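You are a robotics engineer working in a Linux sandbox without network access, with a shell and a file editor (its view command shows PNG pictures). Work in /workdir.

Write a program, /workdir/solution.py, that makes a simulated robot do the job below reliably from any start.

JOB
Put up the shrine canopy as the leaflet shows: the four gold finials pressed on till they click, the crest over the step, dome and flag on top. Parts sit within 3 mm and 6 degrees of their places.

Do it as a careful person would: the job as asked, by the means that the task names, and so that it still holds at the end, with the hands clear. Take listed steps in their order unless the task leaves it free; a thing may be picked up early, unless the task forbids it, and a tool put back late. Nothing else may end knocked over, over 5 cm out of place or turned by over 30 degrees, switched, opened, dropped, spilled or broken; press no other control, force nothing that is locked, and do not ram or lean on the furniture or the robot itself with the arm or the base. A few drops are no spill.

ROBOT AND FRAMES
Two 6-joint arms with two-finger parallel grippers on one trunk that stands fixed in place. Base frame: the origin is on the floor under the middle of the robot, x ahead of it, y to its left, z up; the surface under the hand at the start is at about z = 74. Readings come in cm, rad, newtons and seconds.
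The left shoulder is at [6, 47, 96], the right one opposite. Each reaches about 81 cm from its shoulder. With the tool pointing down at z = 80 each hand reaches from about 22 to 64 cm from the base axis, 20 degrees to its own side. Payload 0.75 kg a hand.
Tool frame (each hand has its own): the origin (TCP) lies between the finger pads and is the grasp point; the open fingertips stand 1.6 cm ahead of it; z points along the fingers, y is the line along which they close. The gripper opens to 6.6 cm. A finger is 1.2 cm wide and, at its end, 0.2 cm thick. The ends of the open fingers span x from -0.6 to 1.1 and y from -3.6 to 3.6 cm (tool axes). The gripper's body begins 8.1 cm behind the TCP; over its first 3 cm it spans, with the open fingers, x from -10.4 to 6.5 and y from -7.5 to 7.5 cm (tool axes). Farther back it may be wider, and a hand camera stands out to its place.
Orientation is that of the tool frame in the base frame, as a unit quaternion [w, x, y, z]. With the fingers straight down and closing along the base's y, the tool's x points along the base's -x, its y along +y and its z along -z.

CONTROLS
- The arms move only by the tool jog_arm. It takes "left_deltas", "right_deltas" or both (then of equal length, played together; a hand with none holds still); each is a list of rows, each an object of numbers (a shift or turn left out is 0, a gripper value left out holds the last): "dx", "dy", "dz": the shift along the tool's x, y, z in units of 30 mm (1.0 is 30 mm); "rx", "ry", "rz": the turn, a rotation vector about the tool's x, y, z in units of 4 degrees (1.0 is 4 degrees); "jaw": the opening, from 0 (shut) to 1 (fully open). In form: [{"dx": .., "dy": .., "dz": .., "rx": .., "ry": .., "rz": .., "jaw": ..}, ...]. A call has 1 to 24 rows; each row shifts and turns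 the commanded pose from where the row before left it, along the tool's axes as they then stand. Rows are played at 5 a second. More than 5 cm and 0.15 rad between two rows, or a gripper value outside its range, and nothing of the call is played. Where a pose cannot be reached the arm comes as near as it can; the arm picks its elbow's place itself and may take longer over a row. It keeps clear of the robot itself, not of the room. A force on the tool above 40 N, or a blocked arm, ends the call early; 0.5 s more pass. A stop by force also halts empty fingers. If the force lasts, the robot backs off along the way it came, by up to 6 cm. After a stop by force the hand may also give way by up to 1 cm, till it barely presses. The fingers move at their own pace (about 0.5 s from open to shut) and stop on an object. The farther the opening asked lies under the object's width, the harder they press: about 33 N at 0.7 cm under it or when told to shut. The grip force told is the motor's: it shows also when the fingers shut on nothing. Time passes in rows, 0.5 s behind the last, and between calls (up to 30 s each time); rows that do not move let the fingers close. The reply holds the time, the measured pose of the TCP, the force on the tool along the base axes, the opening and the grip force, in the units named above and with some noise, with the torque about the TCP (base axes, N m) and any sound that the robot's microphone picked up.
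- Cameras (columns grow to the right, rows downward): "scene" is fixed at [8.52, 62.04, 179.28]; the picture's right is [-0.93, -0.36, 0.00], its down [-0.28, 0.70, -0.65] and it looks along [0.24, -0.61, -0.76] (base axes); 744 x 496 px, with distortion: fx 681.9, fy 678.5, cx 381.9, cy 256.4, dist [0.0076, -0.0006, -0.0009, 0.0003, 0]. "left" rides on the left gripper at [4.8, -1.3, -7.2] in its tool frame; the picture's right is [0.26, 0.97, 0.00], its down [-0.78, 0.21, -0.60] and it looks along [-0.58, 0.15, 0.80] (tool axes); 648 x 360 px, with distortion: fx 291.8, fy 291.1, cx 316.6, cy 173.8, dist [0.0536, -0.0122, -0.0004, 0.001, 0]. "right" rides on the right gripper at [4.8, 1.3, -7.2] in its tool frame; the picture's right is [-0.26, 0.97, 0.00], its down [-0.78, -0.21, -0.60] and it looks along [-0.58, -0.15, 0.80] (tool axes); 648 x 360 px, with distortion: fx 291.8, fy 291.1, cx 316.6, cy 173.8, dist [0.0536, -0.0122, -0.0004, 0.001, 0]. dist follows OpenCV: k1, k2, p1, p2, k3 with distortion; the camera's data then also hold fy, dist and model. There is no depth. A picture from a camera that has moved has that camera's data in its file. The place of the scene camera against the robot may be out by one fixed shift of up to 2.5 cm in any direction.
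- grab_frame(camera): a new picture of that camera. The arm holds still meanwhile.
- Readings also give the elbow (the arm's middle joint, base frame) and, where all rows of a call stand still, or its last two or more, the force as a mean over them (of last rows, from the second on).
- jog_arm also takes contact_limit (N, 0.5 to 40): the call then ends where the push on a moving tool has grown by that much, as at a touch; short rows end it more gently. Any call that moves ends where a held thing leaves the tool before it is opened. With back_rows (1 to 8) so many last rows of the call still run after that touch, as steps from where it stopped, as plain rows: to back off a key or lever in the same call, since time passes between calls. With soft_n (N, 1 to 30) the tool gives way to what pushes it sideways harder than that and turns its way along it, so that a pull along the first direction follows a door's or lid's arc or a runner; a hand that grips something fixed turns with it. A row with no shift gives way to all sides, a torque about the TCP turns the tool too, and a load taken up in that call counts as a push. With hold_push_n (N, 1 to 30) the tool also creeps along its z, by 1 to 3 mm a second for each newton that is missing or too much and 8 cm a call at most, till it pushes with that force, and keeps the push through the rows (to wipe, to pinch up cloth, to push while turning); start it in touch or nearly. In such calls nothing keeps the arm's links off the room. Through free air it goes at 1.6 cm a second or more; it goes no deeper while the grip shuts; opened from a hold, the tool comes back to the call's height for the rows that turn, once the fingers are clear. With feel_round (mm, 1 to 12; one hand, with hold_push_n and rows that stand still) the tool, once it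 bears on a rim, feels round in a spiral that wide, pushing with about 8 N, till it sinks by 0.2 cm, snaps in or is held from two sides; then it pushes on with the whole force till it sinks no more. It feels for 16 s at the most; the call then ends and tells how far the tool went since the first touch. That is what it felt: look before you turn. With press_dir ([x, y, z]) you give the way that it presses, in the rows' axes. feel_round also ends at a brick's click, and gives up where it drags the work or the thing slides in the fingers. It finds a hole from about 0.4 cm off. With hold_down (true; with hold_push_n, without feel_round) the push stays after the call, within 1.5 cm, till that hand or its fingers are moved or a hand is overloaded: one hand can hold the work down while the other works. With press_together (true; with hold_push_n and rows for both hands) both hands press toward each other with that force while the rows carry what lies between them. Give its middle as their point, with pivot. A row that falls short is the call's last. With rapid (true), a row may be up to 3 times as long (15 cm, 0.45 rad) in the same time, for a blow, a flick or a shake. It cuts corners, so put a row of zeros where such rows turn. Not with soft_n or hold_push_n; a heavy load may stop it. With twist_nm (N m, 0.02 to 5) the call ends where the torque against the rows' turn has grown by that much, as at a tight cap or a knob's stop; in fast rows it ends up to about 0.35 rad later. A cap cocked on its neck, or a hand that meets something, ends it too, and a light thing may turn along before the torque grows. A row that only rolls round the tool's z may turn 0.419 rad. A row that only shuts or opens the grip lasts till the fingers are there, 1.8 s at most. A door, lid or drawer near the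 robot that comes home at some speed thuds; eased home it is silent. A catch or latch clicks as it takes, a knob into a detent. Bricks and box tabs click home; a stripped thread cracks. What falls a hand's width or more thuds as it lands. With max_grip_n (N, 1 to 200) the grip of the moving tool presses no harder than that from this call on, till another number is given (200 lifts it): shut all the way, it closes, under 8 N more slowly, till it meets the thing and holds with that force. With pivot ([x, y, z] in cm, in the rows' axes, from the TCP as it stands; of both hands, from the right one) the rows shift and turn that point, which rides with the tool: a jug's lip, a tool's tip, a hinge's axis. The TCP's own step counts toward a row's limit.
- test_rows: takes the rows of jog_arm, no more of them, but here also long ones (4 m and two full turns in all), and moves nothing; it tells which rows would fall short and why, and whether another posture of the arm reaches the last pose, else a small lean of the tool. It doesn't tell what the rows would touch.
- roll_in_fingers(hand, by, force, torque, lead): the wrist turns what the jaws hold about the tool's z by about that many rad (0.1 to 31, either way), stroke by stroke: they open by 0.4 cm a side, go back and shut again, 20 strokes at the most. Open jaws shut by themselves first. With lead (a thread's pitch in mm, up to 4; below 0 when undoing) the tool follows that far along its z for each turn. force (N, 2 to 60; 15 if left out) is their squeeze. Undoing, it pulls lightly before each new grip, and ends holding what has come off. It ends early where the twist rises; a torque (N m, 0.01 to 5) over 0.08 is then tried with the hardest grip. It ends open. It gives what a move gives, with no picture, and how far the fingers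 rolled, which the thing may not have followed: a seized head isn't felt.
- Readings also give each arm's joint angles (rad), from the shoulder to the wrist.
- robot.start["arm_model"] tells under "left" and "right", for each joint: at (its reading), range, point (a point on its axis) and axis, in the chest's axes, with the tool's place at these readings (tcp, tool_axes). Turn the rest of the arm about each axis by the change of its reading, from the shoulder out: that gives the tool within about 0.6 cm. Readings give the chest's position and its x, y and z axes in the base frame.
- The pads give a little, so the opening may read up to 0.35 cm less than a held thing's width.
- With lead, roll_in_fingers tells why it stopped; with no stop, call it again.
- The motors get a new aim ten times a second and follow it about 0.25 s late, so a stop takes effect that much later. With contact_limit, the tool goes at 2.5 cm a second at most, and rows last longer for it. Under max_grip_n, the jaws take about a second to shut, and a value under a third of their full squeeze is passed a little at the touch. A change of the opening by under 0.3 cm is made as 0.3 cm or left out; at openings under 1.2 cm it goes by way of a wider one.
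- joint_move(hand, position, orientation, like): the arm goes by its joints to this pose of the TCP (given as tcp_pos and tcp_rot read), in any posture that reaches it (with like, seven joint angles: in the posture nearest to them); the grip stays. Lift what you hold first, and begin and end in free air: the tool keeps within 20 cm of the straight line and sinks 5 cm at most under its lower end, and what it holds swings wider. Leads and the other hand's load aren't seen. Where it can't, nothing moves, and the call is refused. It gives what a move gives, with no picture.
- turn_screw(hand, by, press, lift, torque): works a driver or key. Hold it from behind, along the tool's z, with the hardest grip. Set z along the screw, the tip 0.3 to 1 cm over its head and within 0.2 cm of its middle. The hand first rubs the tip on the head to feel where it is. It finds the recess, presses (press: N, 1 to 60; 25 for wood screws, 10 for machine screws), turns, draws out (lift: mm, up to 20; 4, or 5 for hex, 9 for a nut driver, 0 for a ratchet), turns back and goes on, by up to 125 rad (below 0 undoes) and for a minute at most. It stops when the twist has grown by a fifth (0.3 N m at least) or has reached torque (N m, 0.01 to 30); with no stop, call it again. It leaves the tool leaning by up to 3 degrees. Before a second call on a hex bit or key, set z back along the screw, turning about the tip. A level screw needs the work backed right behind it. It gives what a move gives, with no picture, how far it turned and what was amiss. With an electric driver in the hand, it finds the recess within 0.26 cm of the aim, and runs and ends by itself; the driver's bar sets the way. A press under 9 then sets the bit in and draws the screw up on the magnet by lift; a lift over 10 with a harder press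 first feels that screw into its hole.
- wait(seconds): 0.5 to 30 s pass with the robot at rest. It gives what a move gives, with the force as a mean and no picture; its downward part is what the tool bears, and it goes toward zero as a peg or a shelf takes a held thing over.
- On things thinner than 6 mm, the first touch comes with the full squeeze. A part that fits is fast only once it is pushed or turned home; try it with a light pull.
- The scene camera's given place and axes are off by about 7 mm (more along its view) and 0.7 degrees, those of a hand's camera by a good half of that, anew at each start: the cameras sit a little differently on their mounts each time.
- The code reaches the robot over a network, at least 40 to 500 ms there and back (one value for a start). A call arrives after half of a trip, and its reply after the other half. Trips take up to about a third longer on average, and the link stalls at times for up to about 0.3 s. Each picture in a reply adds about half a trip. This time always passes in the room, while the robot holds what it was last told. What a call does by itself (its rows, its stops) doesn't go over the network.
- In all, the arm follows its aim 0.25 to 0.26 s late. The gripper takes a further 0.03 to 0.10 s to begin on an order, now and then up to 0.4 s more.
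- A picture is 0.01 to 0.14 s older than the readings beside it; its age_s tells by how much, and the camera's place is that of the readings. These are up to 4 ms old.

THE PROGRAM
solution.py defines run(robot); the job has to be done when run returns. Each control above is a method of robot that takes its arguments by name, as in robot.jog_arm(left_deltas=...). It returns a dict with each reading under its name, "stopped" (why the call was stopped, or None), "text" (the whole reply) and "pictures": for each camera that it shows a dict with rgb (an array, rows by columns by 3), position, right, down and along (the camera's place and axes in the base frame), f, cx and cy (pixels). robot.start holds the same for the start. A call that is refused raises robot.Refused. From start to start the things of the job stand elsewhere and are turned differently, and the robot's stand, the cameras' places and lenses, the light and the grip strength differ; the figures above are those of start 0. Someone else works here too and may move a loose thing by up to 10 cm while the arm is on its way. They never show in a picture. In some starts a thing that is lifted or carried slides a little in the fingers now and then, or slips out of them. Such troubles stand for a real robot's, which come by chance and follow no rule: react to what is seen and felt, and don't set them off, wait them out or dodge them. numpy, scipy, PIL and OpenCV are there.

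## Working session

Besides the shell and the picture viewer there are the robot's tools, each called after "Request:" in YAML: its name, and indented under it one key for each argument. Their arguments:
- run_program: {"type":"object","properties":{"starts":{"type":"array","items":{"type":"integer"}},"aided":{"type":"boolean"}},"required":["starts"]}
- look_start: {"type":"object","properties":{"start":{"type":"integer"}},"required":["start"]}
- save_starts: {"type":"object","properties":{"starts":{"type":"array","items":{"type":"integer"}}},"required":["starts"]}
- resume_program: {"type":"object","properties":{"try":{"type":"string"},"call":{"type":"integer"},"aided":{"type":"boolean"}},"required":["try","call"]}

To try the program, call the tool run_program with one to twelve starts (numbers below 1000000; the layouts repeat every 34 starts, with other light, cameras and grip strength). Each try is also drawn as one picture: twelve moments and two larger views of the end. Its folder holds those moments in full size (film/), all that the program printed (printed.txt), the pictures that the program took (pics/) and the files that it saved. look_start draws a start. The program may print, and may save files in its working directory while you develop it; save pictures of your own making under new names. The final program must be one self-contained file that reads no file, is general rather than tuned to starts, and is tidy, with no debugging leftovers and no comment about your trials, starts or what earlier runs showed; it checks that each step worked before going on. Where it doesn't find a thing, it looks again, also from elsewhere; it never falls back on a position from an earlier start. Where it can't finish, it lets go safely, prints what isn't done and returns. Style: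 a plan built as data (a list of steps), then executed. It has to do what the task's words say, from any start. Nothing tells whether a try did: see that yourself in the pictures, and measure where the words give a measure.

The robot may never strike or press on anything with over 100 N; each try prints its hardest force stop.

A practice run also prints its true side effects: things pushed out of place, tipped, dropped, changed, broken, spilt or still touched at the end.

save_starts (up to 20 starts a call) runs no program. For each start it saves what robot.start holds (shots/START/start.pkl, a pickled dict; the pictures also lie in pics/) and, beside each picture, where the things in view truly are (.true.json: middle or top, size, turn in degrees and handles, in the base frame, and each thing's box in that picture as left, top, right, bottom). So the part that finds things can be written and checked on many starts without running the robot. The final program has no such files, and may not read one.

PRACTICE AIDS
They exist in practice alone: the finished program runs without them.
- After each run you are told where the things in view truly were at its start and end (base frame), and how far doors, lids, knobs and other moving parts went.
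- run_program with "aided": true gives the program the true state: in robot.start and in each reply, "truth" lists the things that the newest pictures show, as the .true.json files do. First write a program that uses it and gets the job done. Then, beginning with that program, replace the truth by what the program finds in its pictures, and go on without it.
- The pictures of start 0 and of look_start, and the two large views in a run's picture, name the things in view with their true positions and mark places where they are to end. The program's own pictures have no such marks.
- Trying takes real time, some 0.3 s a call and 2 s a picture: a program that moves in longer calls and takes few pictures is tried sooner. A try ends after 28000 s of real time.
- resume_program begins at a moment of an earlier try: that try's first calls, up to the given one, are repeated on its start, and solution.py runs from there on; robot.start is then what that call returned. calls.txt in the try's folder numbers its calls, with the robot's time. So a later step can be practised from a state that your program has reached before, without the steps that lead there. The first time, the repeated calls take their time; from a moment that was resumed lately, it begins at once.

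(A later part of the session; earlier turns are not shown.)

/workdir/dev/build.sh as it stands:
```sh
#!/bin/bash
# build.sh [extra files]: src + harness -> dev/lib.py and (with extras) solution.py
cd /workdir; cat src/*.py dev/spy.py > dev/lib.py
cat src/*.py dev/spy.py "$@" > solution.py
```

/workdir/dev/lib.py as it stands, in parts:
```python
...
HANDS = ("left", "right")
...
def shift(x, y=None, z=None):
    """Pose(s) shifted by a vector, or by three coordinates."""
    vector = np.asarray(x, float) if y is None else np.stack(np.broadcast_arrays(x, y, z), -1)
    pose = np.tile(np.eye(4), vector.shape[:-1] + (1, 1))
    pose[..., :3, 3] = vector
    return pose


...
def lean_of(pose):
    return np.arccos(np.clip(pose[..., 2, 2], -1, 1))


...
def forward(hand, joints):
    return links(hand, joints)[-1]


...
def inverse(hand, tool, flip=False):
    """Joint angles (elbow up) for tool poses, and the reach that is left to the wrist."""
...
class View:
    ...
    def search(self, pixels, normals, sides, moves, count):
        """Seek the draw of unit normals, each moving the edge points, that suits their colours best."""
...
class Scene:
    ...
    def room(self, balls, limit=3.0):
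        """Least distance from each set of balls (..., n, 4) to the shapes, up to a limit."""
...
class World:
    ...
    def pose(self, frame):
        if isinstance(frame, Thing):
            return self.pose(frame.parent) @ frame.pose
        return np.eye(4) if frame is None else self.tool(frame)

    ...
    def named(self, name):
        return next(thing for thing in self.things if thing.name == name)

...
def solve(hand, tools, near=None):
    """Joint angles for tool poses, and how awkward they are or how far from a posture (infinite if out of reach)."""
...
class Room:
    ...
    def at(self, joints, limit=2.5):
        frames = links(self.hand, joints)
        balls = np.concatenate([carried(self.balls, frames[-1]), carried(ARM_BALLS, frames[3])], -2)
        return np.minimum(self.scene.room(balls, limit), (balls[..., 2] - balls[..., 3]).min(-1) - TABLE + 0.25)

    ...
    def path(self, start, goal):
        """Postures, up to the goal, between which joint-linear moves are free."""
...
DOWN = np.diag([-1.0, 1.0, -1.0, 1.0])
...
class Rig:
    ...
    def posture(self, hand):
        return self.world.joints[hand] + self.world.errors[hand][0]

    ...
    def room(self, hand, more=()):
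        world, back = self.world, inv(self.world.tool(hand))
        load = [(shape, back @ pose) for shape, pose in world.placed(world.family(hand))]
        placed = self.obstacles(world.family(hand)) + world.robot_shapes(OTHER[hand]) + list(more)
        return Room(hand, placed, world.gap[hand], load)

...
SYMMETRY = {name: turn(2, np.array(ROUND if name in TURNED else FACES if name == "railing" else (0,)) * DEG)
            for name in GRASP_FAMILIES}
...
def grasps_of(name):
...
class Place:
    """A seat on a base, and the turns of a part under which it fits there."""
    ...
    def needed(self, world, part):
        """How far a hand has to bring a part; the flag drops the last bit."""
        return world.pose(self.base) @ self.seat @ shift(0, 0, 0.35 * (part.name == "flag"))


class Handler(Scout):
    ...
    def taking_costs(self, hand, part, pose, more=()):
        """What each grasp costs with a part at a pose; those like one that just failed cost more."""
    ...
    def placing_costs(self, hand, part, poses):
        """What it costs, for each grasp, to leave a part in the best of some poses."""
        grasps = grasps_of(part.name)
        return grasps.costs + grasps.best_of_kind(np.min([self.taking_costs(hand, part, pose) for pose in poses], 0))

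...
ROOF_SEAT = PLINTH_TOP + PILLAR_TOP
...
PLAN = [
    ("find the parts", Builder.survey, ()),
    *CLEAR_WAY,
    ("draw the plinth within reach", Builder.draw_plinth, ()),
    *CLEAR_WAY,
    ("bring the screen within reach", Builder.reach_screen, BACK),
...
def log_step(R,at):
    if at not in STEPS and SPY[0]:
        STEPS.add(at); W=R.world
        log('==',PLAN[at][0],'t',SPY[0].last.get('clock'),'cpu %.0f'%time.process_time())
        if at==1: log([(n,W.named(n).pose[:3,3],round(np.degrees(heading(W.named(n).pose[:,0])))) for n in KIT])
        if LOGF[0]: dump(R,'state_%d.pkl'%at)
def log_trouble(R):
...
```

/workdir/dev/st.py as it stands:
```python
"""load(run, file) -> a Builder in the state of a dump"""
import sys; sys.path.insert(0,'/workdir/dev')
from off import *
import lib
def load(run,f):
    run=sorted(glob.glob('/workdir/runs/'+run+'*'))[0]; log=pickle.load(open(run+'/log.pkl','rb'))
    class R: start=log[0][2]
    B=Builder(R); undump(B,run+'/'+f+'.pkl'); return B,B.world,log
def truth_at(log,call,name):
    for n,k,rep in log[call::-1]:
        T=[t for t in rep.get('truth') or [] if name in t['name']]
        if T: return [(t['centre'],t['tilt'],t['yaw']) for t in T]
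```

```bash
cd /workdir && bash dev/build.sh && cat > tmp/a2.py <<'E'
import sys; sys.path.insert(0,'/workdir/dev')
from st import *
for run in sys.argv[1:]:
    B,W,log=load(run,'state_%d'%[t for t,_,_ in PLAN].index('roof'))
    roof=W.named('roof'); place=Place(W.named('plinth'),shift(0,0,ROOF_SEAT),SYMMETRY['roof']); G=grasps_of('roof')
    lean=np.degrees(lean_of(G.tools@DOWN)).round()
    print(run,W.named('plinth').pose[:2,3],roof.pose[:2,3])
    for h in HANDS:
        a=B.taking_costs(h,roof,W.pose(roof)); b=B.placing_costs(h,roof,[place.needed(W,roof)])
        for l in np.unique(lean):
            k=np.nonzero(lean==l)[0]; i=k[(a+b)[k].argmin()]
            if np.isfinite((a+b)[i]): print('  ',h,l,len(k),'take %.2f place %.2f'%(a[i],b[i]),'reach %.1f'%inverse(h,place.needed(W,roof)@G.tools[i])[1],solve(h,place.needed(W,roof)@G.tools[i])[0])
E
python3 tmp/a2.py 035_start104 035_start103 035_start106 035_start102; for r in runs/03[345]*; do echo $r $(awk '/== roof/{f=1} /== back right fin/{f=0} f' $r/log.txt | grep -c ' tip ') $(grep ' roof \(left\|right\)' $r/log.txt | awk '{print $3,$4,$5,$6,$7}') $(awk '/== roof/{f=1} /== back right fin/{f=0} f' $r/log.txt | grep ' tip ' | sed 's/.*rot \[\([^]]*\)\].*/\1/' | awk '{m=sqrt($1*$1+$2*$2); printf "%.1f ",m}'); done
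```

```text
035_start104 [42.15  0.23] [ 58.07 -33.74]
   right 15.0 48 take 0.10 place 0.45 reach 4.3 [ 0.93  0.72  0.95 -0.04  1.21  0.17]
   right 30.0 48 take 0.52 place 0.34 reach 9.7 [ 0.89  0.54  1.34  0.11  0.74 -0.2 ]
   right 45.0 48 take 0.97 place 1.06 reach 8.0 [0.69 0.66 1.24 0.84 1.03 1.64]
035_start103 [41.81 -1.28] [ 58.61 -38.76]
   right 15.0 48 take 0.14 place 0.18 reach 5.6 [ 0.92  0.65  1.07 -0.05  1.16  0.2 ]
   right 30.0 48 take 0.55 place 0.34 reach 11.0 [ 0.94  0.49  1.42 -0.15  0.72  0.29]
   right 45.0 48 take 1.02 place 1.09 reach 12.7 [0.72 0.51 1.51 0.88 0.72 1.77]
035_start106 [41.6   0.18] [ 56.11 -34.02]
   right 15.0 48 take 0.11 place 0.37 reach 4.6 [ 0.94  0.7   0.98 -0.05  1.2   0.19]
   right 30.0 48 take 0.56 place 0.33 reach 10.0 [ 0.9   0.52  1.36  0.09  0.73 -0.17]
   right 45.0 48 take 0.95 place 1.05 reach 8.5 [0.7  0.64 1.27 0.85 1.01 1.64]
035_start102 [ 33.12 -19.01] [ 48.94 -51.55]
   right 0.0 24 take 0.00 place 0.02 reach 18.4 [ 0.8   0.18  1.8  -0.    1.16  0.55]
   right 15.0 48 take 0.08 place 0.09 reach 14.3 [0.74 0.34 1.6  0.12 1.44 0.46]
   right 30.0 48 take 0.33 place 0.34 reach 10.6 [0.69 0.5  1.4  0.21 1.72 0.42]
   right 45.0 48 take 0.94 place 0.80 reach 8.9 [ 1.01  0.63  1.29 -0.41  1.89 -0.55]
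runs/033_start36 5 right 64 cost 0.5 15.0 0.5 0.8 2.9 0.5 0.1
runs/033_start37 5 right 49 cost 0.0 0.0 0.3 0.2 0.3 0.3 0.1
runs/033_start38 5 right 64 cost 0.4 15.0 0.5 0.8 2.8 0.2 0.1
runs/033_start39 5 right 56 cost 0.0 0.0 0.7 0.3 0.8 0.3 0.1
runs/033_start42 5 right 57 cost 0.2 15.0 right 93 cost 0.5 15.0 0.6 0.4 0.9 0.5 0.1
runs/033_start44 0
runs/034_start36 7 right 64 cost 0.5 15.0 0.6 0.9 2.7 0.6 0.1 0.2 0.2
runs/034_start42 7 right 57 cost 0.2 15.0 0.0 0.2 0.5 0.3 0.1 0.1 0.1
runs/034_start44 5 right 66 cost 0.8 30.0 0.5 0.5 2.6 0.5 0.1
runs/034_start46 5 right 50 cost 0.2 15.0 0.9 0.4 0.1 0.2 0.2
runs/034_start49 5 right 64 cost 0.2 15.0 0.2 0.0 1.2 0.1 0.0
runs/034_start50 4 right 57 cost 0.2 15.0 0.7 0.6 2.4 0.1
runs/034_start51 5 right 49 cost 0.0 0.0 0.7 0.4 0.4 0.3 0.3
runs/034_start52 5 right 57 cost 0.2 15.0 0.6 0.2 0.7 0.3 0.3
runs/034_start53 5 right 56 cost 0.0 0.0 0.6 0.2 0.5 0.5 0.1
runs/034_start56 5 right 64 cost 0.2 15.0 0.4 0.4 2.1 0.3 0.0
runs/034_start57 5 right 49 cost 0.0 0.0 0.3 0.4 1.0 0.4 0.0
runs/034_start58 5 right 49 cost 0.0 0.0 0.6 0.1 0.2 0.2 0.1
runs/035_start100 5 right 56 0.0 [0. 0. 0.3 0.1 0.1 0.4 0.1
runs/035_start101 5 right 57 15.0 [ 0.12 0.5 0.5 2.4 0.4 0.2
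runs/035_start102 7 right 49 0.0 [0. 0. 0.6 0.6 0.3 0.4 0.4 0.2 0.1
runs/035_start103 4 right 64 15.0 [ 0.16 0.3 0.3 1.7 0.1
runs/035_start104 4 right 64 15.0 [ 0.16 0.8 0.9 3.6 5.4
runs/035_start105 5 right 49 0.0 [0. 0. 0.5 0.2 0.4 0.4 0.0
runs/035_start106 5 right 64 15.0 [ 0.16 0.7 0.9 2.5 0.3 0.0
runs/035_start107 6 right 56 0.0 [0. 0. 0.6 0.2 0.8 0.3 0.1 0.0
runs/035_start108 5 right 64 15.0 [ 0.16 0.7 0.4 2.3 0.6 0.0
runs/035_start109 7 right 49 0.0 [0. 0. 2.8 0.6 1.4 0.7 0.3 0.3 0.3
runs/035_start110 7 right 57 15.0 [ 0.12 0.8 0.7 1.4 0.2 0.2 0.1 0.2
runs/035_start111 4 right 57 15.0 [ 0.12 0.5 0.4 1.1 0.2
```

```bash
cd /workdir && for r in runs/035_start10[13689] runs/034_start44 runs/034_start50 runs/035_start105; do echo $r; awk '/== roof/{f=1} /== back right fin/{f=0} f' $r/log.txt | grep ' tip ' | cut -c1-110; done
```

```text
runs/035_start101
 576    tip [ 0.07 -0.13  2.62] rot [-0.19 -0.5   0.09] [-6.3, -11.3, -4.6] 103/148 124/154 0/0 31/44 []
 579    tip [-0.01 -0.15  1.04] rot [-0.3  -0.36  0.25] [0.4, 1.5, 1.4] 109/147 118/157 0/0 7/9 []
 585    tip [ 0.13 -0.05 -0.96] rot [-1.25 -2.07 -0.01] [-7.1, -13.4, -3.2] 94/138 108/131 3/8 13/13 []
 588    tip [ 0.05 -0.   -1.86] rot [-0.15 -0.35 -0.17] [10.7, 18.2, -1.3] 85/132 106/128 11/17 20/22 []
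 591    tip [ 0.02 -0.02 -1.91] rot [-0.19  0.04 -0.27] [9.7, 17.2, 1.4] 96/130 110/133 9/10 19/20 []
runs/035_start103
 525    tip [-0.06 -0.07  2.63] rot [-0.02 -0.31  0.39] [-7.8, -10.2, -4.4] 114/164 135/140 0/0 156/174 []
 528    tip [-0.   -0.12  0.99] rot [-0.07 -0.31  0.08] [8.7, 12.9, 0.9] 118/164 148/160 0/0 96/109 []
 534    tip [ 0.08 -0.06 -0.88] rot [-0.88 -1.5  -0.01] [-9.3, -11.7, -2.6] 102/155 106/121 4/7 51/54 []
 537    tip [ 0.03 -0.07 -1.91] rot [-0.06  0.08  0.01] [11.8, 19.0, -0.6] 79/127 118/129 38/43 44/44 []
runs/035_start106
 586    tip [-0.09 -0.09  2.53] rot [-0.25 -0.62 -0.13] [-6.0, -9.3, -4.5] 126/166 159/169 0/0 114/151 []
 589    tip [ 0.12 -0.13  0.57] rot [-0.53 -0.76 -0.12] [12.9, 18.4, -0.9] 120/164 149/163 0/0 21/31 []
 595    tip [-0.03  0.07 -0.79] rot [-1.66 -1.88 -0.15] [-7.6, -8.5, -2.4] 104/155 159/172 3/7 5/9 []
 598    tip [ 0.08 -0.   -1.87] rot [-0.01 -0.27 -0.25] [13.7, 18.5, -1.0] 99/135 137/141 32/38 22/28 []
 601    tip [ 0.03 -0.07 -1.93] rot [ 0.01  0.04 -0.15] [11.8, 16.2, 2.1] 85/131 105/114 32/41 17/21 []
runs/035_start108
 591    tip [ 0.14 -0.02  2.62] rot [-0.11 -0.74  0.24] [-5.5, -9.2, -3.1] 124/160 126/132 0/0 144/171 []
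 594    tip [-0.02 -0.18  1.16] rot [-0.31 -0.17  0.32] [4.3, 7.4, 1.8] 123/160 142/147 0/0 91/104 []
 600    tip [ 0.01 -0.08 -0.82] rot [-1.47 -1.76  0.22] [1.1, 1.3, 3.5] 98/152 116/126 6/8 44/48 []
 603    tip [ 0.08 -0.03 -1.79] rot [-0.3  -0.47  0.16] [10.0, 17.7, -1.3] 74/118 111/128 24/30 38/39 []
 606    tip [ 0.04  0.04 -1.93] rot [ 0.03  0.   -0.2 ] [9.4, 16.1, 1.4] 92/126 129/135 19/24 37/38 []
runs/035_start109
 669    tip [ 0.01 -0.2   2.14] rot [-2.66 -0.84 -1.97] [7.3, 5.6, -3.4] 87/115 160/175 0/0 228/287 []
 672    tip [-0.01 -0.18  0.84] rot [-0.27 -0.5   0.12] [13.4, 8.1, -1.2] 86/110 164/179 0/0 162/221 []
 678    tip [ 0.06 -0.04 -0.74] rot [-0.92 -1.02  0.06] [2.5, 1.3, 3.0] 98/115 162/180 0/0 121/148 []
 681    tip [ 0.11 -0.13 -1.7 ] rot [-0.42 -0.52  0.08] [12.9, 8.9, -2.7] 89/117 125/148 0/0 116/153 []
 684    tip [-0.05  0.04 -1.88] rot [ 0.25  0.1  -0.07] [9.2, 7.4, 2.0] 92/117 131/146 0/0 121/148 []
 687    tip [-0.02  0.04 -1.9 ] rot [ 0.25 -0.03 -0.11] [-1.5, -0.7, 6.4] 92/117 132/149 0/0 126/149 []
 690    tip [-0.03  0.03 -1.9 ] rot [ 0.25  0.02 -0.09] [4.1, 5.2, 16.3] 92/116 134/149 0/0 124/150 []
runs/034_start44
 639    tip [-0.05  0.02  2.41] rot [-0.37 -0.37 -0.03] [-5.1, -5.8, -2.0] 119/158 138/141 0/0 134/162 [([46.6
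 642    tip [ 0.1  -0.12  0.83] rot [-0.28 -0.46 -0.01] [11.4, 12.5, -0.1] 119/159 143/157 0/0 80/98 [([46.5, 
 648    tip [ 0.14 -0.02 -0.91] rot [-1.47 -2.13  0.2 ] [-6.8, -8.9, -1.7] 85/143 123/128 10/13 44/51 [([46.7,
 651    tip [ 0.04 -0.09 -1.83] rot [-0.41 -0.33  0.2 ] [13.3, 17.1, -2.0] 80/122 123/130 23/28 34/35 [([46.5,
 654    tip [-0.02  0.   -1.92] rot [0.04 0.09 0.14] [11.2, 15.5, 0.5] 78/121 121/130 24/28 31/34 [([46.6, 0.2
runs/034_start50
 547    tip [-0.06 -0.17  2.57] rot [-0.32 -0.58  0.4 ] [-8.0, -14.5, -6.2] 117/154 137/152 0/0 143/172 [([35.
 550    tip [ 0.04 -0.18  0.97] rot [-0.2  -0.56  0.12] [9.4, 17.6, 1.1] 118/149 154/159 0/0 85/99 [([35.4, 0.
 556    tip [ 0.1  -0.04 -1.04] rot [-1.   -2.14  0.13] [-8.4, -16.3, -5.5] 108/147 123/137 1/5 49/54 [([35.6,
 559    tip [-0.05 -0.02 -1.89] rot [ 0.06 -0.02  0.06] [9.7, 18.9, -1.5] 96/125 127/131 7/10 49/51 [([35.5, 0
runs/035_start105
 598    tip [ 0.13 -0.12  2.72] rot [-0.23 -0.44  0.04] [9.3, 8.6, -2.2] 72/118 136/169 0/0 182/263 []
 601    tip [ 0.   -0.03  0.95] rot [-0.04 -0.23  0.1 ] [1.9, 1.7, 3.8] 90/114 159/187 0/0 108/186 []
 605    tip [ 0.   -0.05 -0.65] rot [-0.16 -0.36  0.15] [2.1, 2.5, 3.6] 86/115 150/178 0/0 51/86 []
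 608    tip [ 0.1  -0.12 -1.66] rot [-0.13 -0.34  0.12] [2.2, 3.1, 2.6] 78/110 135/157 0/0 52/79 []
 611    tip [ 0.06 -0.05 -1.97] rot [ 0.    0.04 -0.29] [4.0, 1.7, 9.1] 86/117 141/154 0/0 57/80 []
```

```bash
cd /workdir && cat > tmp/a3.py <<'E'
import sys; sys.path.insert(0,'/workdir/dev')
from st import *
B,W,log=load('035_start104','trouble_568')
for k in(569,571): print(log[k][1]); print(log[k][2]['text'][-400:])
goal=np.delete(log[571][1]['like'],2); start=B.posture('right'); R=B.room('right')
for s in np.linspace(0,1,15):
    j=start+s*(goal-start); print('%.2f'%s,j,forward('right',j)[:3,3],R.at(j))
E
python3 tmp/a3.py
```

```text
{'hand': 'left', 'position': [25.076435145759916, 46.4674566239731, 108.36910126301221], 'like': [-0.031124661973077984, -0.5498552736719763, 0.0, 1.9996551541860257, 0.05686084200307593, 1.6981258673088093, -0.012843461057748255], 'orientation': [-0.002544426268475231, -0.005616411779072324, 0.999581292166915, -0.028270517568880684]}
[41.65, 0.25, 98.06]
right_tcp_rot: [0.063, -0.37, 0.925, 0.051]
right_contact_force: [-13.7, -16.7, -7.0]
right_moment: [0.23, -0.22, 0.03]
right_finger_gap: 5.08
right_finger_force: 32.7
right_joint angles: [0.916, 0.876, 0.0, 0.454, 0.024, 1.651, 0.157]
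right_elbow: [22.39, -25.71, 110.62]
chest position: [-0.02, -0.0, 96.0]
chest axes: [[1.0, 0.0001, 0.0], [-0.0001, 1.0, 0.0], [0.0, 0.0, 1.0]]
{'hand': 'right', 'position': [43.25581218352935, -28.045088446447263, 111.42281061952511], 'like': [0.4548301622083931, 0.13662034101452344, 0.0, 1.2218721389415022, 0.03322788456069341, 1.6583253056166465, 0.08717828863185029], 'orientation': [0.05566572520918844, -0.1848510474409594, 0.980649874978029, 0.032515227240347125]}
ce: 32.8
right_joint angles: [0.857, 0.846, 0.0, 0.585, 0.03, 1.649, 0.143]
right_elbow: [23.31, -27.0, 111.39]
chest position: [-0.02, -0.0, 96.0]
chest axes: [[1.0, 0.0, 0.0], [0.0, 1.0, 0.0], [0.0, 0.0, 1.0]]
stops so far: 1, the hardest at 40 N
stopped (right hand): the force on the tool passed its limit at 40 N (the readings are from after the stop); the commanded pose is now the measured one
0.00 [ 0.92  0.88  0.46 -0.01  1.66  0.14] [41.94 -0.37 97.65] 2.5
0.07 [ 0.89  0.83  0.52 -0.01  1.66  0.13] [42.9  -2.18 99.01] 2.5
0.14 [ 0.85  0.77  0.57 -0.01  1.66  0.13] [ 43.72  -4.05 100.32] 2.5
0.21 [ 0.82  0.72  0.63 -0.    1.66  0.13] [ 44.42  -5.99 101.59] 2.5
0.29 [0.79 0.67 0.68 0.   1.66 0.12] [ 44.98  -7.97 102.81] 2.5
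0.36 [0.75 0.61 0.73 0.   1.66 0.12] [ 45.4   -9.98 103.97] 2.5
0.43 [0.72 0.56 0.79 0.01 1.66 0.12] [ 45.69 -12.02 105.07] 2.5
0.50 [0.69 0.51 0.84 0.01 1.66 0.11] [ 45.84 -14.08 106.11] 2.5
0.57 [0.65 0.45 0.9  0.01 1.66 0.11] [ 45.86 -16.14 107.09] 2.5
0.64 [0.62 0.4  0.95 0.02 1.66 0.11] [ 45.74 -18.19 108.  ] 2.5
0.71 [0.59 0.35 1.   0.02 1.66 0.1 ] [ 45.49 -20.23 108.83] 2.5
0.79 [0.55 0.3  1.06 0.02 1.66 0.1 ] [ 45.11 -22.25 109.59] 2.5
0.86 [0.52 0.24 1.11 0.03 1.66 0.09] [ 44.61 -24.23 110.28] 2.5
0.93 [0.49 0.19 1.17 0.03 1.66 0.09] [ 43.99 -26.16 110.89] 2.5
1.00 [0.45 0.14 1.22 0.03 1.66 0.09] [ 43.26 -28.05 111.42] 2.5
```

```bash
cd /workdir && awk '$1>=505 && $1<=560' runs/035_start102/log.txt | cut -c1-200; echo; awk '$1>=835 && $1<=900' runs/035_start102/log.txt | cut -c1-200; echo; awk '$1>=1000' runs/035_start100/log.txt | cut -c1-170
```

```text
 506       close 0 True [ 0.05 -0.02  0.  ] [1.9, -0.3, 4.8]
 519    tip [ 0.02 -0.12  2.8 ] rot [-0.32 -0.46 -0.08] [4.1, 3.4, -4.7] 100/124 121/149 0/0 136/225 []
 522    tip [-0.02 -0.08  1.09] rot [-0.42 -0.42  0.16] [0.7, 1.2, 2.9] 103/123 137/160 0/0 27/91 []
 522 !! TROUBLE the plinth is not where it was | fit bring new seat run enter measure _ins insist
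 530    confirm plinth True 375/441 [ 33.12 -19.01  74.  ] rel None
 541    tip [-0.09  0.06  2.83] rot [-0.15 -0.28  0.04] [-4.3, -4.9, -2.8] 90/122 129/153 0/0 125/213 []
 544    tip [-0.05 -0.09  1.08] rot [-0.31 -0.24  0.36] [0.5, 2.0, 1.9] 99/121 141/161 0/0 24/92 []
 548    tip [ 0.04 -0.01 -0.68] rot [-0.39 -0.2   0.56] [-0.4, 2.4, 3.0] 101/121 130/156 0/0 0/0 []
 551    tip [ 0.04 -0.04 -1.63] rot [-0.12 -0.11 -0.05] [1.9, 0.6, 3.5] 108/126 127/138 0/0 17/18 []
 554    tip [ 0.03 -0.01 -1.96] rot [ 0.13  0.06 -0.16] [1.4, 1.6, 9.8] 106/120 119/122 0/0 20/20 []
 559    seated [ 0.04 -0.01  0.04  0.07 -0.02 -0.07] 130/139 164/176 []
 559 == back right finial t 788.6 cpu 159
 559 finial right 153 0.0 [0.   0.   2.05]

 843       close 5.0 True [ 0.04 -0.08 -0.03] [1.7, -0.3, 3.1]
 844       close 2.0 True [-0.05 -0.03  0.09] [1.7, -3.4, 4.2]
 848       close 0 False [ 0.02 -0.01  0.61] [3.4, -3.7, 1.6]
 848 !! TROUBLE the flag is not where it was | fit bring fetch take new pick reach_for
 855    confirm flag True 70/74 [ 21.91 -61.9   74.72] rel None
 855 flag right 404 55.0 [0.3  1.11 1.15]
 859       close 5.0 True [ 0.09 -0.02 -0.01] [-0.8, 2.0, 1.9]
 860       close 2.0 True [0.   0.04 0.09] [1.7, -2.9, 3.7]
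 862       close 0 True [0.03 0.01 0.04] [1.5, -2.8, 3.9]
 875    tip [-0.14 -1.17  2.93] rot [ 0.12 -0.55 -0.77] [-7.0, -3.4, -0.6] 16/25 67/77 8/8 60/61 []
 879    tip [0.01 0.06 1.25] rot [ 0.26 -0.1  -0.28] [2.8, 1.1, 4.3] 17/22 71/73 54/62 55/56 []
 884    tip [ 0.04  0.02 -0.45] rot [ 0.17 -0.23 -1.5 ] [2.6, 1.0, 4.7] 7/11 63/67 51/61 39/42 []
 887    tip [ 0.05 -0.   -0.93] rot [-0.07  0.31 -0.04] [-9.2, -5.8, 5.3] 6/9 57/59 47/55 38/40 []
 890    tip [ 0.06  0.   -0.94] rot [ 0.05  0.3  -0.24] [9.4, 1.6, 15.0] 6/8 60/64 51/55 34/36 []

1002    tip [ 0.16 -0.02  2.22] rot [ 1.6  -1.42  1.01] [2.6, -3.5, -4.2] 32/37 55/62 0/0 60/88 []
1005    tip [-0.04 -0.02  0.88] rot [-0.17  0.42 -0.1 ] [-13.1, 14.0, -4.3] 33/39 59/64 0/0 57/88 []
1011    tip [-0.02  0.03 -0.1 ] rot [0.48 0.22 0.58] [13.7, -14.3, 3.5] 30/37 48/61 0/0 58/84 []
1014    tip [-0.04  0.03 -0.11] rot [0.61 0.06 0.6 ] [14.4, -15.5, 2.8] 33/40 49/62 0/0 59/83 []
1017    tip [-0.04  0.02 -0.09] rot [ 0.58 -0.08 -2.35] [13.6, -13.7, 6.0] 30/36 55/55 0/0 58/81 []
1021    tip [0.01 0.05 1.35] rot [ 0.04  0.18 -0.4 ] [14.0, -15.6, 1.7] 35/44 59/59 0/0 65/98 []
1027    tip [ 0.08  0.06 -0.09] rot [0.48 0.71 1.44] [9.0, -9.3, 8.5] 33/42 53/58 0/0 60/85 []
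1030    tip [-0.08 -0.03 -0.09] rot [0.69 0.67 1.14] [13.0, -14.7, 2.2] 31/36 57/64 0/0 58/83 []
1033    tip [ 0.   -0.03 -0.09] rot [0.84 1.3  2.09] [7.2, -6.8, 8.2] 31/36 51/56 0/0 52/78 []
1038    tip [-0.06 -0.13  1.99] rot [0.87 1.49 1.92] [4.4, -4.8, -3.7] 28/37 52/60 0/0 69/70 []
1041    tip [ 0.04 -0.06  1.09] rot [-0.13  0.21 -0.18] [2.3, -3.4, 3.9] 30/37 52/62 0/0 71/73 []
1047    tip [-0.09  0.06 -0.13] rot [0.28 0.99 0.19] [12.6, -13.5, 4.6] 33/37 45/55 0/0 54/58 []
1050    tip [ 0.01  0.12 -0.15] rot [0.79 0.52 2.25] [4.8, -2.2, 5.9] 31/37 47/54 0/0 59/59 []
1053    tip [ 0.04  0.11 -0.15] rot [0.95 0.01 3.36] [11.6, -12.4, 4.8] 33/38 41/53 0/0 53/54 []
1057    tip [-0.13 -0.06  0.95] rot [-0.15  0.55 -0.2 ] [-13.8, 14.0, -2.4] 31/36 47/58 0/0 69/71 []
1061    tip [-0.03 -0.01 -0.13] rot [-0.15  0.33 -1.05] [6.2, -3.3, 6.1] 29/35 43/54 0/0 60/61 []
1064    tip [-0.04  0.02 -0.17] rot [-0.02  0.88  0.17] [10.3, -9.1, 7.7] 29/35 40/55 0/0 59/60 []
1067    tip [ 0.05  0.   -0.18] rot [0.03 0.51 0.4 ] [10.0, -8.8, 8.1] 33/35 34/47 0/0 61/63 []
1073    tip [ 0.08 -0.02  2.15] rot [ 0.24  0.97 -0.04] [1.5, -2.7, -4.8] 32/35 48/59 0/0 63/94 []
1076    tip [-0.02  0.14  1.36] rot [0.35 0.25 0.03] [13.8, -16.0, 0.6] 30/35 47/62 0/0 58/90 []
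1082    tip [-0.04  0.02 -0.16] rot [0.93 0.94 1.32] [10.8, -10.5, 4.2] 29/31 41/60 0/0 60/83 []
1085    tip [ 0.    0.03 -0.16] rot [ 0.91  1.96 -0.03] [12.0, -11.5, 4.5] 32/35 48/61 0/0 57/82 []
1088    tip [-0.02  0.03 -0.17] rot [1.28 2.24 0.64] [12.7, -12.4, 4.5] 32/35 46/59 0/0 59/85 []
1092    tip [ 0.12 -0.    1.23] rot [ 0.17  0.24 -0.12] [1.2, -4.0, 3.9] 29/33 48/58 0/0 60/89 []
1098    tip [ 0.01 -0.06 -0.14] rot [ 0.45  1.78 -0.23] [3.4, -2.4, 4.5] 29/31 46/58 0/0 57/81 []
1101    tip [ 0.05 -0.08 -0.14] rot [0.22 1.91 0.86] [6.4, -4.9, 8.4] 32/34 42/56 0/0 59/81 []
1104    tip [ 0.11 -0.08 -0.14] rot [ 0.11  1.84 -0.08] [6.8, -5.8, 7.9] 29/32 43/53 0/0 57/78 []
1110    tip [ 0.11 -0.27  2.24] rot [ 0.62  1.55 -0.11] [0.9, -0.7, -6.0] 28/31 44/59 0/0 71/73 []
1110 !! TROUBLE the flag does not go in | fit bring new seat run
1119    tip [0.17 0.06 2.83] rot [0.2  0.11 0.34] [-7.0, 7.5, 0.3] 30/32 50/66 0/0 58/60 []
1122    tip [ 0.09 -0.04  1.18] rot [0.07 0.17 0.2 ] [3.0, -3.8, 4.3] 30/32 49/62 0/0 57/60 []
1127    tip [ 0.04 -0.02 -0.14] rot [-0.16  0.29  0.27] [2.2, -2.5, 5.7] 28/32 37/56 0/0 44/46 []
1130    tip [ 0.04 -0.01 -0.14] rot [-0.27  0.32  0.35] [1.9, -2.4, 6.9] 28/29 37/57 0/0 41/44 []
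1133    tip [ 0.02  0.05 -0.15] rot [-0.3   0.68 -5.39] [1.3, -2.1, 6.9] 29/32 43/52 0/0 42/45 []
1137    tip [0.04 0.16 1.38] rot [ 0.1  -0.43 -0.93] [12.8, -14.2, -0.9] 29/39 52/61 0/0 53/56 []
1142    tip [ 0.11  0.05 -0.13] rot [ 0.94 -0.69 -3.79] [4.5, -2.4, 6.5] 38/43 48/51 0/0 41/43 []
1145    tip [ 0.14  0.03 -0.13] rot [ 0.99 -0.99 -4.51] [9.9, -11.9, 5.0] 39/42 47/49 0/0 42/44 []
1148    tip [ 0.18  0.03 -0.09] rot [ 1.2  -2.38 -4.11] [10.0, -11.7, 3.9] 41/41 46/51 0/0 42/44 []
1154    tip [0.31 0.02 2.25] rot [ 1.59 -3.29 -4.31] [2.5, -3.0, -5.1] 34/38 58/73 0/0 59/76 []
1157    tip [0.1  0.1  1.31] rot [ 0.31 -0.46  0.21] [11.4, -12.7, -1.9] 37/40 61/76 0/0 53/67 []
1163    tip [ 0.06 -0.   -0.22] rot [ 1.11 -1.22  0.26] [2.8, -2.9, 2.1] 36/37 57/65 0/0 52/59 []
1166    tip [-0.13 -0.03 -0.75] rot [ 1.08 -0.92  0.31] [9.6, -13.4, -2.0] 38/41 55/61 0/0 33/67 []
1169    tip [-0.03 -0.04 -1.38] rot [ 0.07 -0.28  0.14] [-9.9, 8.5, 1.9] 39/42 50/57 2/2 48/57 []
1182    confirm flag True 59/76 [39.52 -9.71 97.49] rel [-0.01  0.02  4.99  0.34  0.08  0.39]
1182    seated [-0.01  0.02 -0.01  0.34  0.08  0.39] 59/76 []
1182 == look the shrine over t 1680.4 cpu 240
1188    insist [('plinth', '238/271', array([ 39.55,  -9.75,  74.02,   0.2 ,  -0.22, -89.93])), ('roof', '238/271', array([-0.01,  0.  , 15.05, -0.18,  0.06, -0.07])), ('
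1194    insist [('plinth', '314/330', array([ 39.54,  -9.76,  74.02,   0.2 ,  -0.23, -89.95])), ('roof', '314/330', array([-0.01,  0.  , 15.05, -0.18,  0.06, -0.07])), ('
1196 END t 1706.9 cpu 243
```

```bash
cd /workdir && awk '$1>=170 && $1<=345' runs/035_start107/log.txt | cut -c1-170; echo;  awk '$1>=440 && $1<=570' runs/035_start107/log.txt | cut -c1-190
```

```text
 172    tip [-1.32 -1.3   2.3 ] rot [-0.7   5.83  0.31] [-7.8, 11.9, -1.8] 11/23 57/62 83/83 131/149 []
 176    tip [-0.36 -0.08  0.99] rot [-0.24  4.98 -0.04] [17.2, -25.6, -1.6] 11/23 74/82 85/92 136/152 []
 181    tip [-0.2   0.23 -0.27] rot [-0.46  5.44 -0.05] [-11.4, 17.2, 2.8] 13/24 62/69 85/100 116/130 []
 185    tip [-0.42  0.05  0.9 ] rot [-0.1   5.52 -0.06] [17.9, -26.5, 0.2] 14/27 72/76 82/95 142/157 []
 191    tip [-0.19  0.09 -0.22] rot [-0.07  4.64  0.55] [16.8, -23.3, 0.8] 10/22 61/67 84/97 101/117 []
 194    tip [-0.25  0.06 -0.22] rot [0.25 4.3  0.63] [17.5, -24.4, 0.5] 12/21 60/65 84/93 100/110 []
 197    tip [-0.27  0.03 -0.22] rot [0.4  4.08 0.95] [14.2, -19.6, -0.3] 10/18 50/56 85/94 100/116 []
 203    tip [-0.17 -0.05  2.03] rot [0.36 4.12 0.67] [2.1, -2.3, -5.5] 13/23 60/62 76/83 149/159 []
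 206    tip [-0.45  0.02  0.81] rot [0.01 5.25 0.12] [-16.3, 23.0, -2.9] 13/20 59/67 84/91 132/146 []
 210    tip [-0.39  0.08 -0.25] rot [0.04 5.64 0.37] [4.5, -4.1, 6.9] 13/20 45/58 85/95 97/107 []
 213    tip [-0.35  0.03 -0.25] rot [0.17 5.4  0.66] [18.9, -24.8, -0.3] 12/20 45/56 82/93 98/102 []
 216    tip [-0.23 -0.05 -0.23] rot [0.35 4.8  0.84] [17.9, -22.8, 1.1] 12/23 53/62 83/89 92/105 []
 220    tip [-0.34 -0.07  0.87] rot [-0.13  5.22  0.02] [-15.5, 23.1, -2.8] 13/26 59/64 82/89 136/143 []
 225    tip [-0.29 -0.07 -0.24] rot [ 0.    4.7  -0.01] [16.6, -23.4, 0.2] 12/23 51/61 84/89 93/110 []
 228    tip [-0.3  -0.08 -0.24] rot [ 0.05  4.65 -0.01] [16.4, -24.0, 0.5] 13/23 53/60 86/92 90/106 []
 231    tip [-0.24 -0.04 -0.24] rot [0.14 4.29 0.07] [16.5, -22.6, 0.8] 12/24 49/59 82/90 93/107 []
 236    tip [-0.13  0.17  2.19] rot [0.69 3.85 0.27] [-1.3, 1.0, -4.6] 11/25 47/59 72/85 103/114 []
 239    tip [-0.49  0.12  0.92] rot [0.09 5.32 0.07] [-16.5, 23.2, -3.2] 12/25 55/63 83/96 89/99 []
 245    tip [-0.26  0.05 -0.17] rot [0.34 4.39 0.49] [17.8, -24.1, 1.0] 12/21 54/59 85/92 59/63 []
 248    tip [-0.22 -0.02 -0.14] rot [0.51 3.8  0.47] [17.0, -24.5, 1.4] 12/22 52/58 86/94 53/69 []
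 251    tip [-0.2  -0.02 -0.14] rot [0.91 3.32 0.61] [15.5, -23.7, 0.4] 13/23 45/55 86/91 53/67 []
 255    tip [-0.46 -0.13  0.94] rot [ 0.01  5.27 -0.09] [-15.2, 21.1, -2.5] 13/26 60/62 85/92 90/95 []
 260    tip [-0.34  0.05 -0.18] rot [-0.18  5.35  0.17] [8.7, -12.3, 7.4] 13/21 50/55 85/91 66/73 []
 263    tip [-0.27  0.05 -0.16] rot [-0.07  4.89  0.43] [17.4, -25.0, 1.7] 11/20 53/57 83/92 62/66 []
 266    tip [-0.2  -0.03 -0.17] rot [0.23 4.23 0.61] [17.1, -24.2, -0.1] 11/23 52/57 84/91 59/72 []
 271    tip [-0.22  0.03  1.88] rot [0.33 4.43 0.41] [3.7, -5.0, -5.5] 13/26 63/68 77/89 148/153 []
 274    tip [-0.45 -0.04  0.93] rot [ 0.17  5.22 -0.07] [-16.9, 23.6, -3.0] 15/22 58/66 84/91 137/142 []
 278    tip [-0.35 -0.08 -0.16] rot [-0.46  5.24  0.16] [18.1, -25.4, 0.4] 7/24 56/60 85/92 97/103 []
 281    tip [-0.37 -0.01 -0.23] rot [0.02 5.38 0.22] [16.9, -24.9, 0.7] 13/22 54/65 85/93 94/95 []
 284    tip [-0.36  0.05 -0.24] rot [0.11 5.18 0.5 ] [16.5, -24.4, 1.8] 11/20 55/68 84/90 93/96 []
 288    tip [-0.45 -0.12  0.9 ] rot [-0.06  5.22  0.  ] [-1.3, 1.9, -4.9] 14/24 55/69 82/90 128/131 []
 293    tip [-0.41  0.03 -0.21] rot [-0.09  5.45 -0.19] [13.4, -19.6, -0.8] 11/22 54/71 88/100 92/99 []
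 296    tip [-0.41  0.   -0.25] rot [0.04 5.2  0.01] [13.1, -18.7, -1.3] 13/20 54/68 87/92 85/92 []
 299    tip [-0.26 -0.01 -0.26] rot [0.14 4.63 0.17] [17.2, -23.9, 0.3] 12/20 54/69 84/92 78/92 []
 304    tip [-0.16  0.    1.97] rot [0.4  4.33 0.02] [0.4, -0.9, -5.9] 12/25 43/57 77/90 91/111 []
 304 !! TROUBLE the screen does not go in | fit bring new seat run
 316    tip [ 0.14 -0.05  2.87] rot [ 0.27 -5.48 -0.25] [9.4, -12.4, -2.6] 17/24 78/80 43/50 177/188 []
 319    tip [0.28 0.13 1.11] rot [-0.06 -4.79  0.3 ] [-8.9, 12.6, 0.4] 13/28 79/91 65/79 164/168 []
 325    tip [ 0.27 -0.08 -0.14] rot [-0.33 -4.47  0.49] [-7.9, 12.5, 2.8] 13/22 67/84 78/87 122/124 []
 328    tip [ 0.28 -0.03 -0.1 ] rot [-0.59 -3.12  0.64] [-12.0, 16.5, 3.1] 15/26 63/79 74/90 116/120 []
 331    tip [ 0.3   0.   -0.08] rot [-0.66 -1.05  0.93] [-3.0, 5.9, 5.0] 16/26 65/73 70/86 108/113 []
 335    tip [0.23 0.01 1.1 ] rot [-0.06 -4.6  -0.13] [13.5, -17.3, -2.4] 16/27 88/96 49/58 158/164 []
 339    tip [ 0.18  0.19 -0.55] rot [-0.05 -3.75  0.31] [-10.3, 15.8, 2.5] 17/25 66/72 73/90 110/113 []
 342    tip [ 0.31  0.16 -0.67] rot [-0.22 -4.06  0.57] [7.0, -6.3, 2.7] 17/25 63/69 70/89 112/116 []
 345    tip [ 0.34  0.21 -1.33] rot [-0.41 -7.07  0.76] [11.5, -12.1, 3.7] 15/20 60/64 79/101 120/123 []

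 443       close 0 True [-0.03  0.04 -0.13] [-7.4, 2.5, 0.8]
 457    tip [0.19 1.44 2.77] rot [ 0.16 -6.62 -0.02] [-1.2, 11.1, 1.8] 12/18 52/61 125/149 114/125 []
 461    tip [ 0.22 -0.01  1.12] rot [-0.01 -6.65 -0.07] [0.2, -3.0, 4.3] 12/16 18/36 105/129 108/118 []
 466    tip [ 0.26  0.08 -0.63] rot [ 0.97 -6.29 -0.32] [-4.0, 11.4, 3.2] 5/10 8/21 82/97 78/89 []
 469    tip [ 0.3   0.02 -0.65] rot [ 0.78 -6.32  0.04] [-0.4, 2.1, 2.2] 2/8 7/21 72/78 85/99 []
 472    tip [ 0.17  0.01 -0.69] rot [ 0.82 -6.78  0.1 ] [3.2, -4.6, 1.9] 2/8 7/23 68/80 81/97 []
 475    tip [ 0.05  0.05 -0.67] rot [ 1.02 -5.61 -0.12] [5.1, -6.9, -0.1] 1/9 10/23 69/80 85/100 []
 478    tip [ 0.01  0.09 -0.62] rot [ 0.54 -0.39  0.3 ] [0.1, 0.8, -5.2] 3/8 7/20 64/75 79/91 []
 481    tip [ 0.08  0.03 -1.39] rot [ 0.2  -0.01 -0.07] [-1.3, -2.2, 6.1] 4/14 9/17 58/64 74/85 []
 493    relocated railing [33 42] [33.22 -1.55 77.48] 2.9006027761601256
 499    confirm railing True 35/47 [33.27 -1.59 77.51] rel [-7.38  0.04  3.45 -2.85 -1.47 90.1 ]
 499 !! TROUBLE the railing does not sit in its place | fit bring new seat
 499 railing right 0 0.0 [0.  0.  2.9]
 503       close 5.0 True [-0.11 -0.03 -0.19] [-9.2, -15.7, -0.3]
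 504       close 2.0 True [ 0.01 -0.01  0.05] [1.7, 4.2, 4.5]
 506       close 0 True [-0.04  0.    0.09] [1.2, 2.7, 4.2]
 518    tip [0.18 1.09 2.48] rot [0.   5.02 0.14] [-5.7, -10.1, 0.4] 24/25 37/54 86/107 133/177 []
 522    tip [-0.28 -0.07  1.2 ] rot [0.04 6.87 0.07] [3.2, 5.8, 5.1] 26/28 38/49 69/83 133/174 []
 527    tip [-0.35  0.02 -0.48] rot [-0.31  7.    0.08] [2.6, 3.7, 4.6] 24/24 17/41 36/46 95/144 []
 530    tip [-0.39 -0.01 -0.6 ] rot [-0.44  7.33  0.04] [-11.8, -14.6, 3.2] 18/19 19/41 38/46 104/143 []
 533    tip [-0.16 -0.06 -0.89] rot [-0.87  8.86 -0.02] [-10.0, -14.1, 1.0] 19/21 16/37 37/48 95/132 []
 536    tip [-0.19 -0.04 -0.89] rot [-1.26  9.44  0.  ] [-14.6, -16.6, 1.4] 15/17 17/38 40/50 98/136 []
 539    tip [-0.08  0.03 -0.43] rot [-0.15  0.17  0.2 ] [7.9, 15.5, -3.7] 16/18 23/44 37/45 107/149 []
 542    tip [ 0.    0.03 -1.07] rot [-0.27 -0.03  0.38] [3.1, 3.9, 7.1] 14/17 23/50 32/42 103/144 []
 545    tip [ 0.    0.04 -1.11] rot [-0.21  0.35  0.13] [3.2, 7.5, 12.4] 23/26 28/47 36/43 109/143 []
 548    tip [ 0.11  0.06 -1.06] rot [-0.06 -0.71  0.  ] [5.2, 7.9, 15.3] 42/44 26/49 35/42 98/138 []
 562    confirm railing True 42/48 [33.31 -1.55 76.85] rel [-7.45  0.07  2.8  -0.05  0.28 89.43]
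 562    seated [ 0.07  0.05 -0.    0.15  0.21 -0.1 ] 42/48 []
 562 == back right pillar t 769.3 cpu 161
 562 pillar right 135 45.0 [ 0.   0.  11.8]
 567       close 5.0 True [ 0.04  0.04 -0.07] [2.8, 3.1, 4.7]
 569       close 2.0 True [ 0.05  0.01 -0.06] [-11.6, -15.2, 0.7]
```

```bash
cd /workdir && cat > tmp/a4.py <<'E'
import glob,re,collections,numpy as np
C=collections.defaultdict(list)
for r in sorted(glob.glob('/workdir/runs/03[2345]*')):
    step=None; tips=[]
    def flush():
        if tips:
            z=[t[2] for t in tips]; att=sum(1 for a,b in zip(z,z[1:]) if a>0.3 and b<=0.3)
            C[step.split()[-1]].append(att)
            if att>=3: print(r[-12:],step,att,'rest z',np.round(np.median([v for v in z if -0.3<v<0.3] or [9]),2),'last',[tuple(t) for t in tips if -0.3<t[2]<0.3][-1:], [tuple(t) for t in tips if t[2]<=-0.3][:1])
    for l in open(r+'/log.txt'):
        if '==' in l: flush(); tips=[]; step=l.split('==')[1].split(' t ')[0].strip()
        m=re.search(r' tip \[([^\]]*)\]',l)
        if m: tips.append([float(v) for v in m.group(1).split()])
    flush()
for k,v in C.items(): print(k,len(v),sorted(collections.Counter(v).items()))
E
python3 tmp/a4.py
```

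```text
/032_start34 front right finial 3 rest z -0.18 last [(-0.23, 0.08, -0.17)] [(-0.05, -0.01, -0.42)]
/032_start38 left railing 8 rest z -0.06 last [(0.3, -0.07, -0.26)] [(-0.31, -0.0, -0.56)]
/032_start41 back screen 3 rest z 0.07 last [(0.51, 0.38, 0.07)] [(0.32, -0.09, -0.64)]
/032_start52 get the dome out of the way 7 rest z 0.08 last [(0.14, -0.05, 0.07)] []
/033_start36 flag 3 rest z -0.11 last [(0.05, -0.0, 0.0)] [(0.03, 0.02, -0.44)]
/033_start37 flag 3 rest z -0.24 last [(0.03, -0.11, -0.27)] [(0.04, -0.02, -0.56)]
/033_start42 back right finial 5 rest z -0.17 last [(0.04, -0.07, -0.24)] [(-0.04, 0.02, -0.73)]
/033_start44 back right pillar 5 rest z 0.03 last [(-0.07, 0.0, 0.03)] [(-0.0, -0.01, -0.66)]
/034_start49 crest 4 rest z -0.24 last [(-0.18, 0.12, -0.05)] [(0.23, -0.0, -0.58)]
/034_start50 crest 3 rest z -0.15 last [(-0.11, -0.02, -0.16)] [(0.35, 0.01, -0.37)]
035_start100 flag 11 rest z -0.14 last [(0.06, -0.0, -0.22)] [(-0.13, -0.03, -0.75)]
035_start107 back screen 10 rest z -0.22 last [(0.3, 0.0, -0.08)] [(0.18, 0.19, -0.55)]
035_start111 back left finial 3 rest z -0.16 last [(0.02, -0.03, -0.18)] [(-0.07, -0.01, -0.47)]
035_start111 flag 5 rest z 0.06 last [(0.11, 0.21, 0.09)] [(-0.14, 0.0, -0.53)]
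way 27 [(1, 26), (7, 1)]
screen 42 [(1, 40), (3, 1), (10, 1)]
railing 84 [(1, 79), (2, 4), (8, 1)]
pillar 168 [(1, 158), (2, 9), (5, 1)]
roof 41 [(1, 41)]
finial 160 [(1, 146), (2, 11), (3, 2), (5, 1)]
crest 40 [(1, 35), (2, 3), (3, 1), (4, 1)]
dome 40 [(1, 39), (2, 1)]
flag 40 [(1, 36), (3, 2), (5, 1), (11, 1)]
upright 1 [(2, 1)]
```

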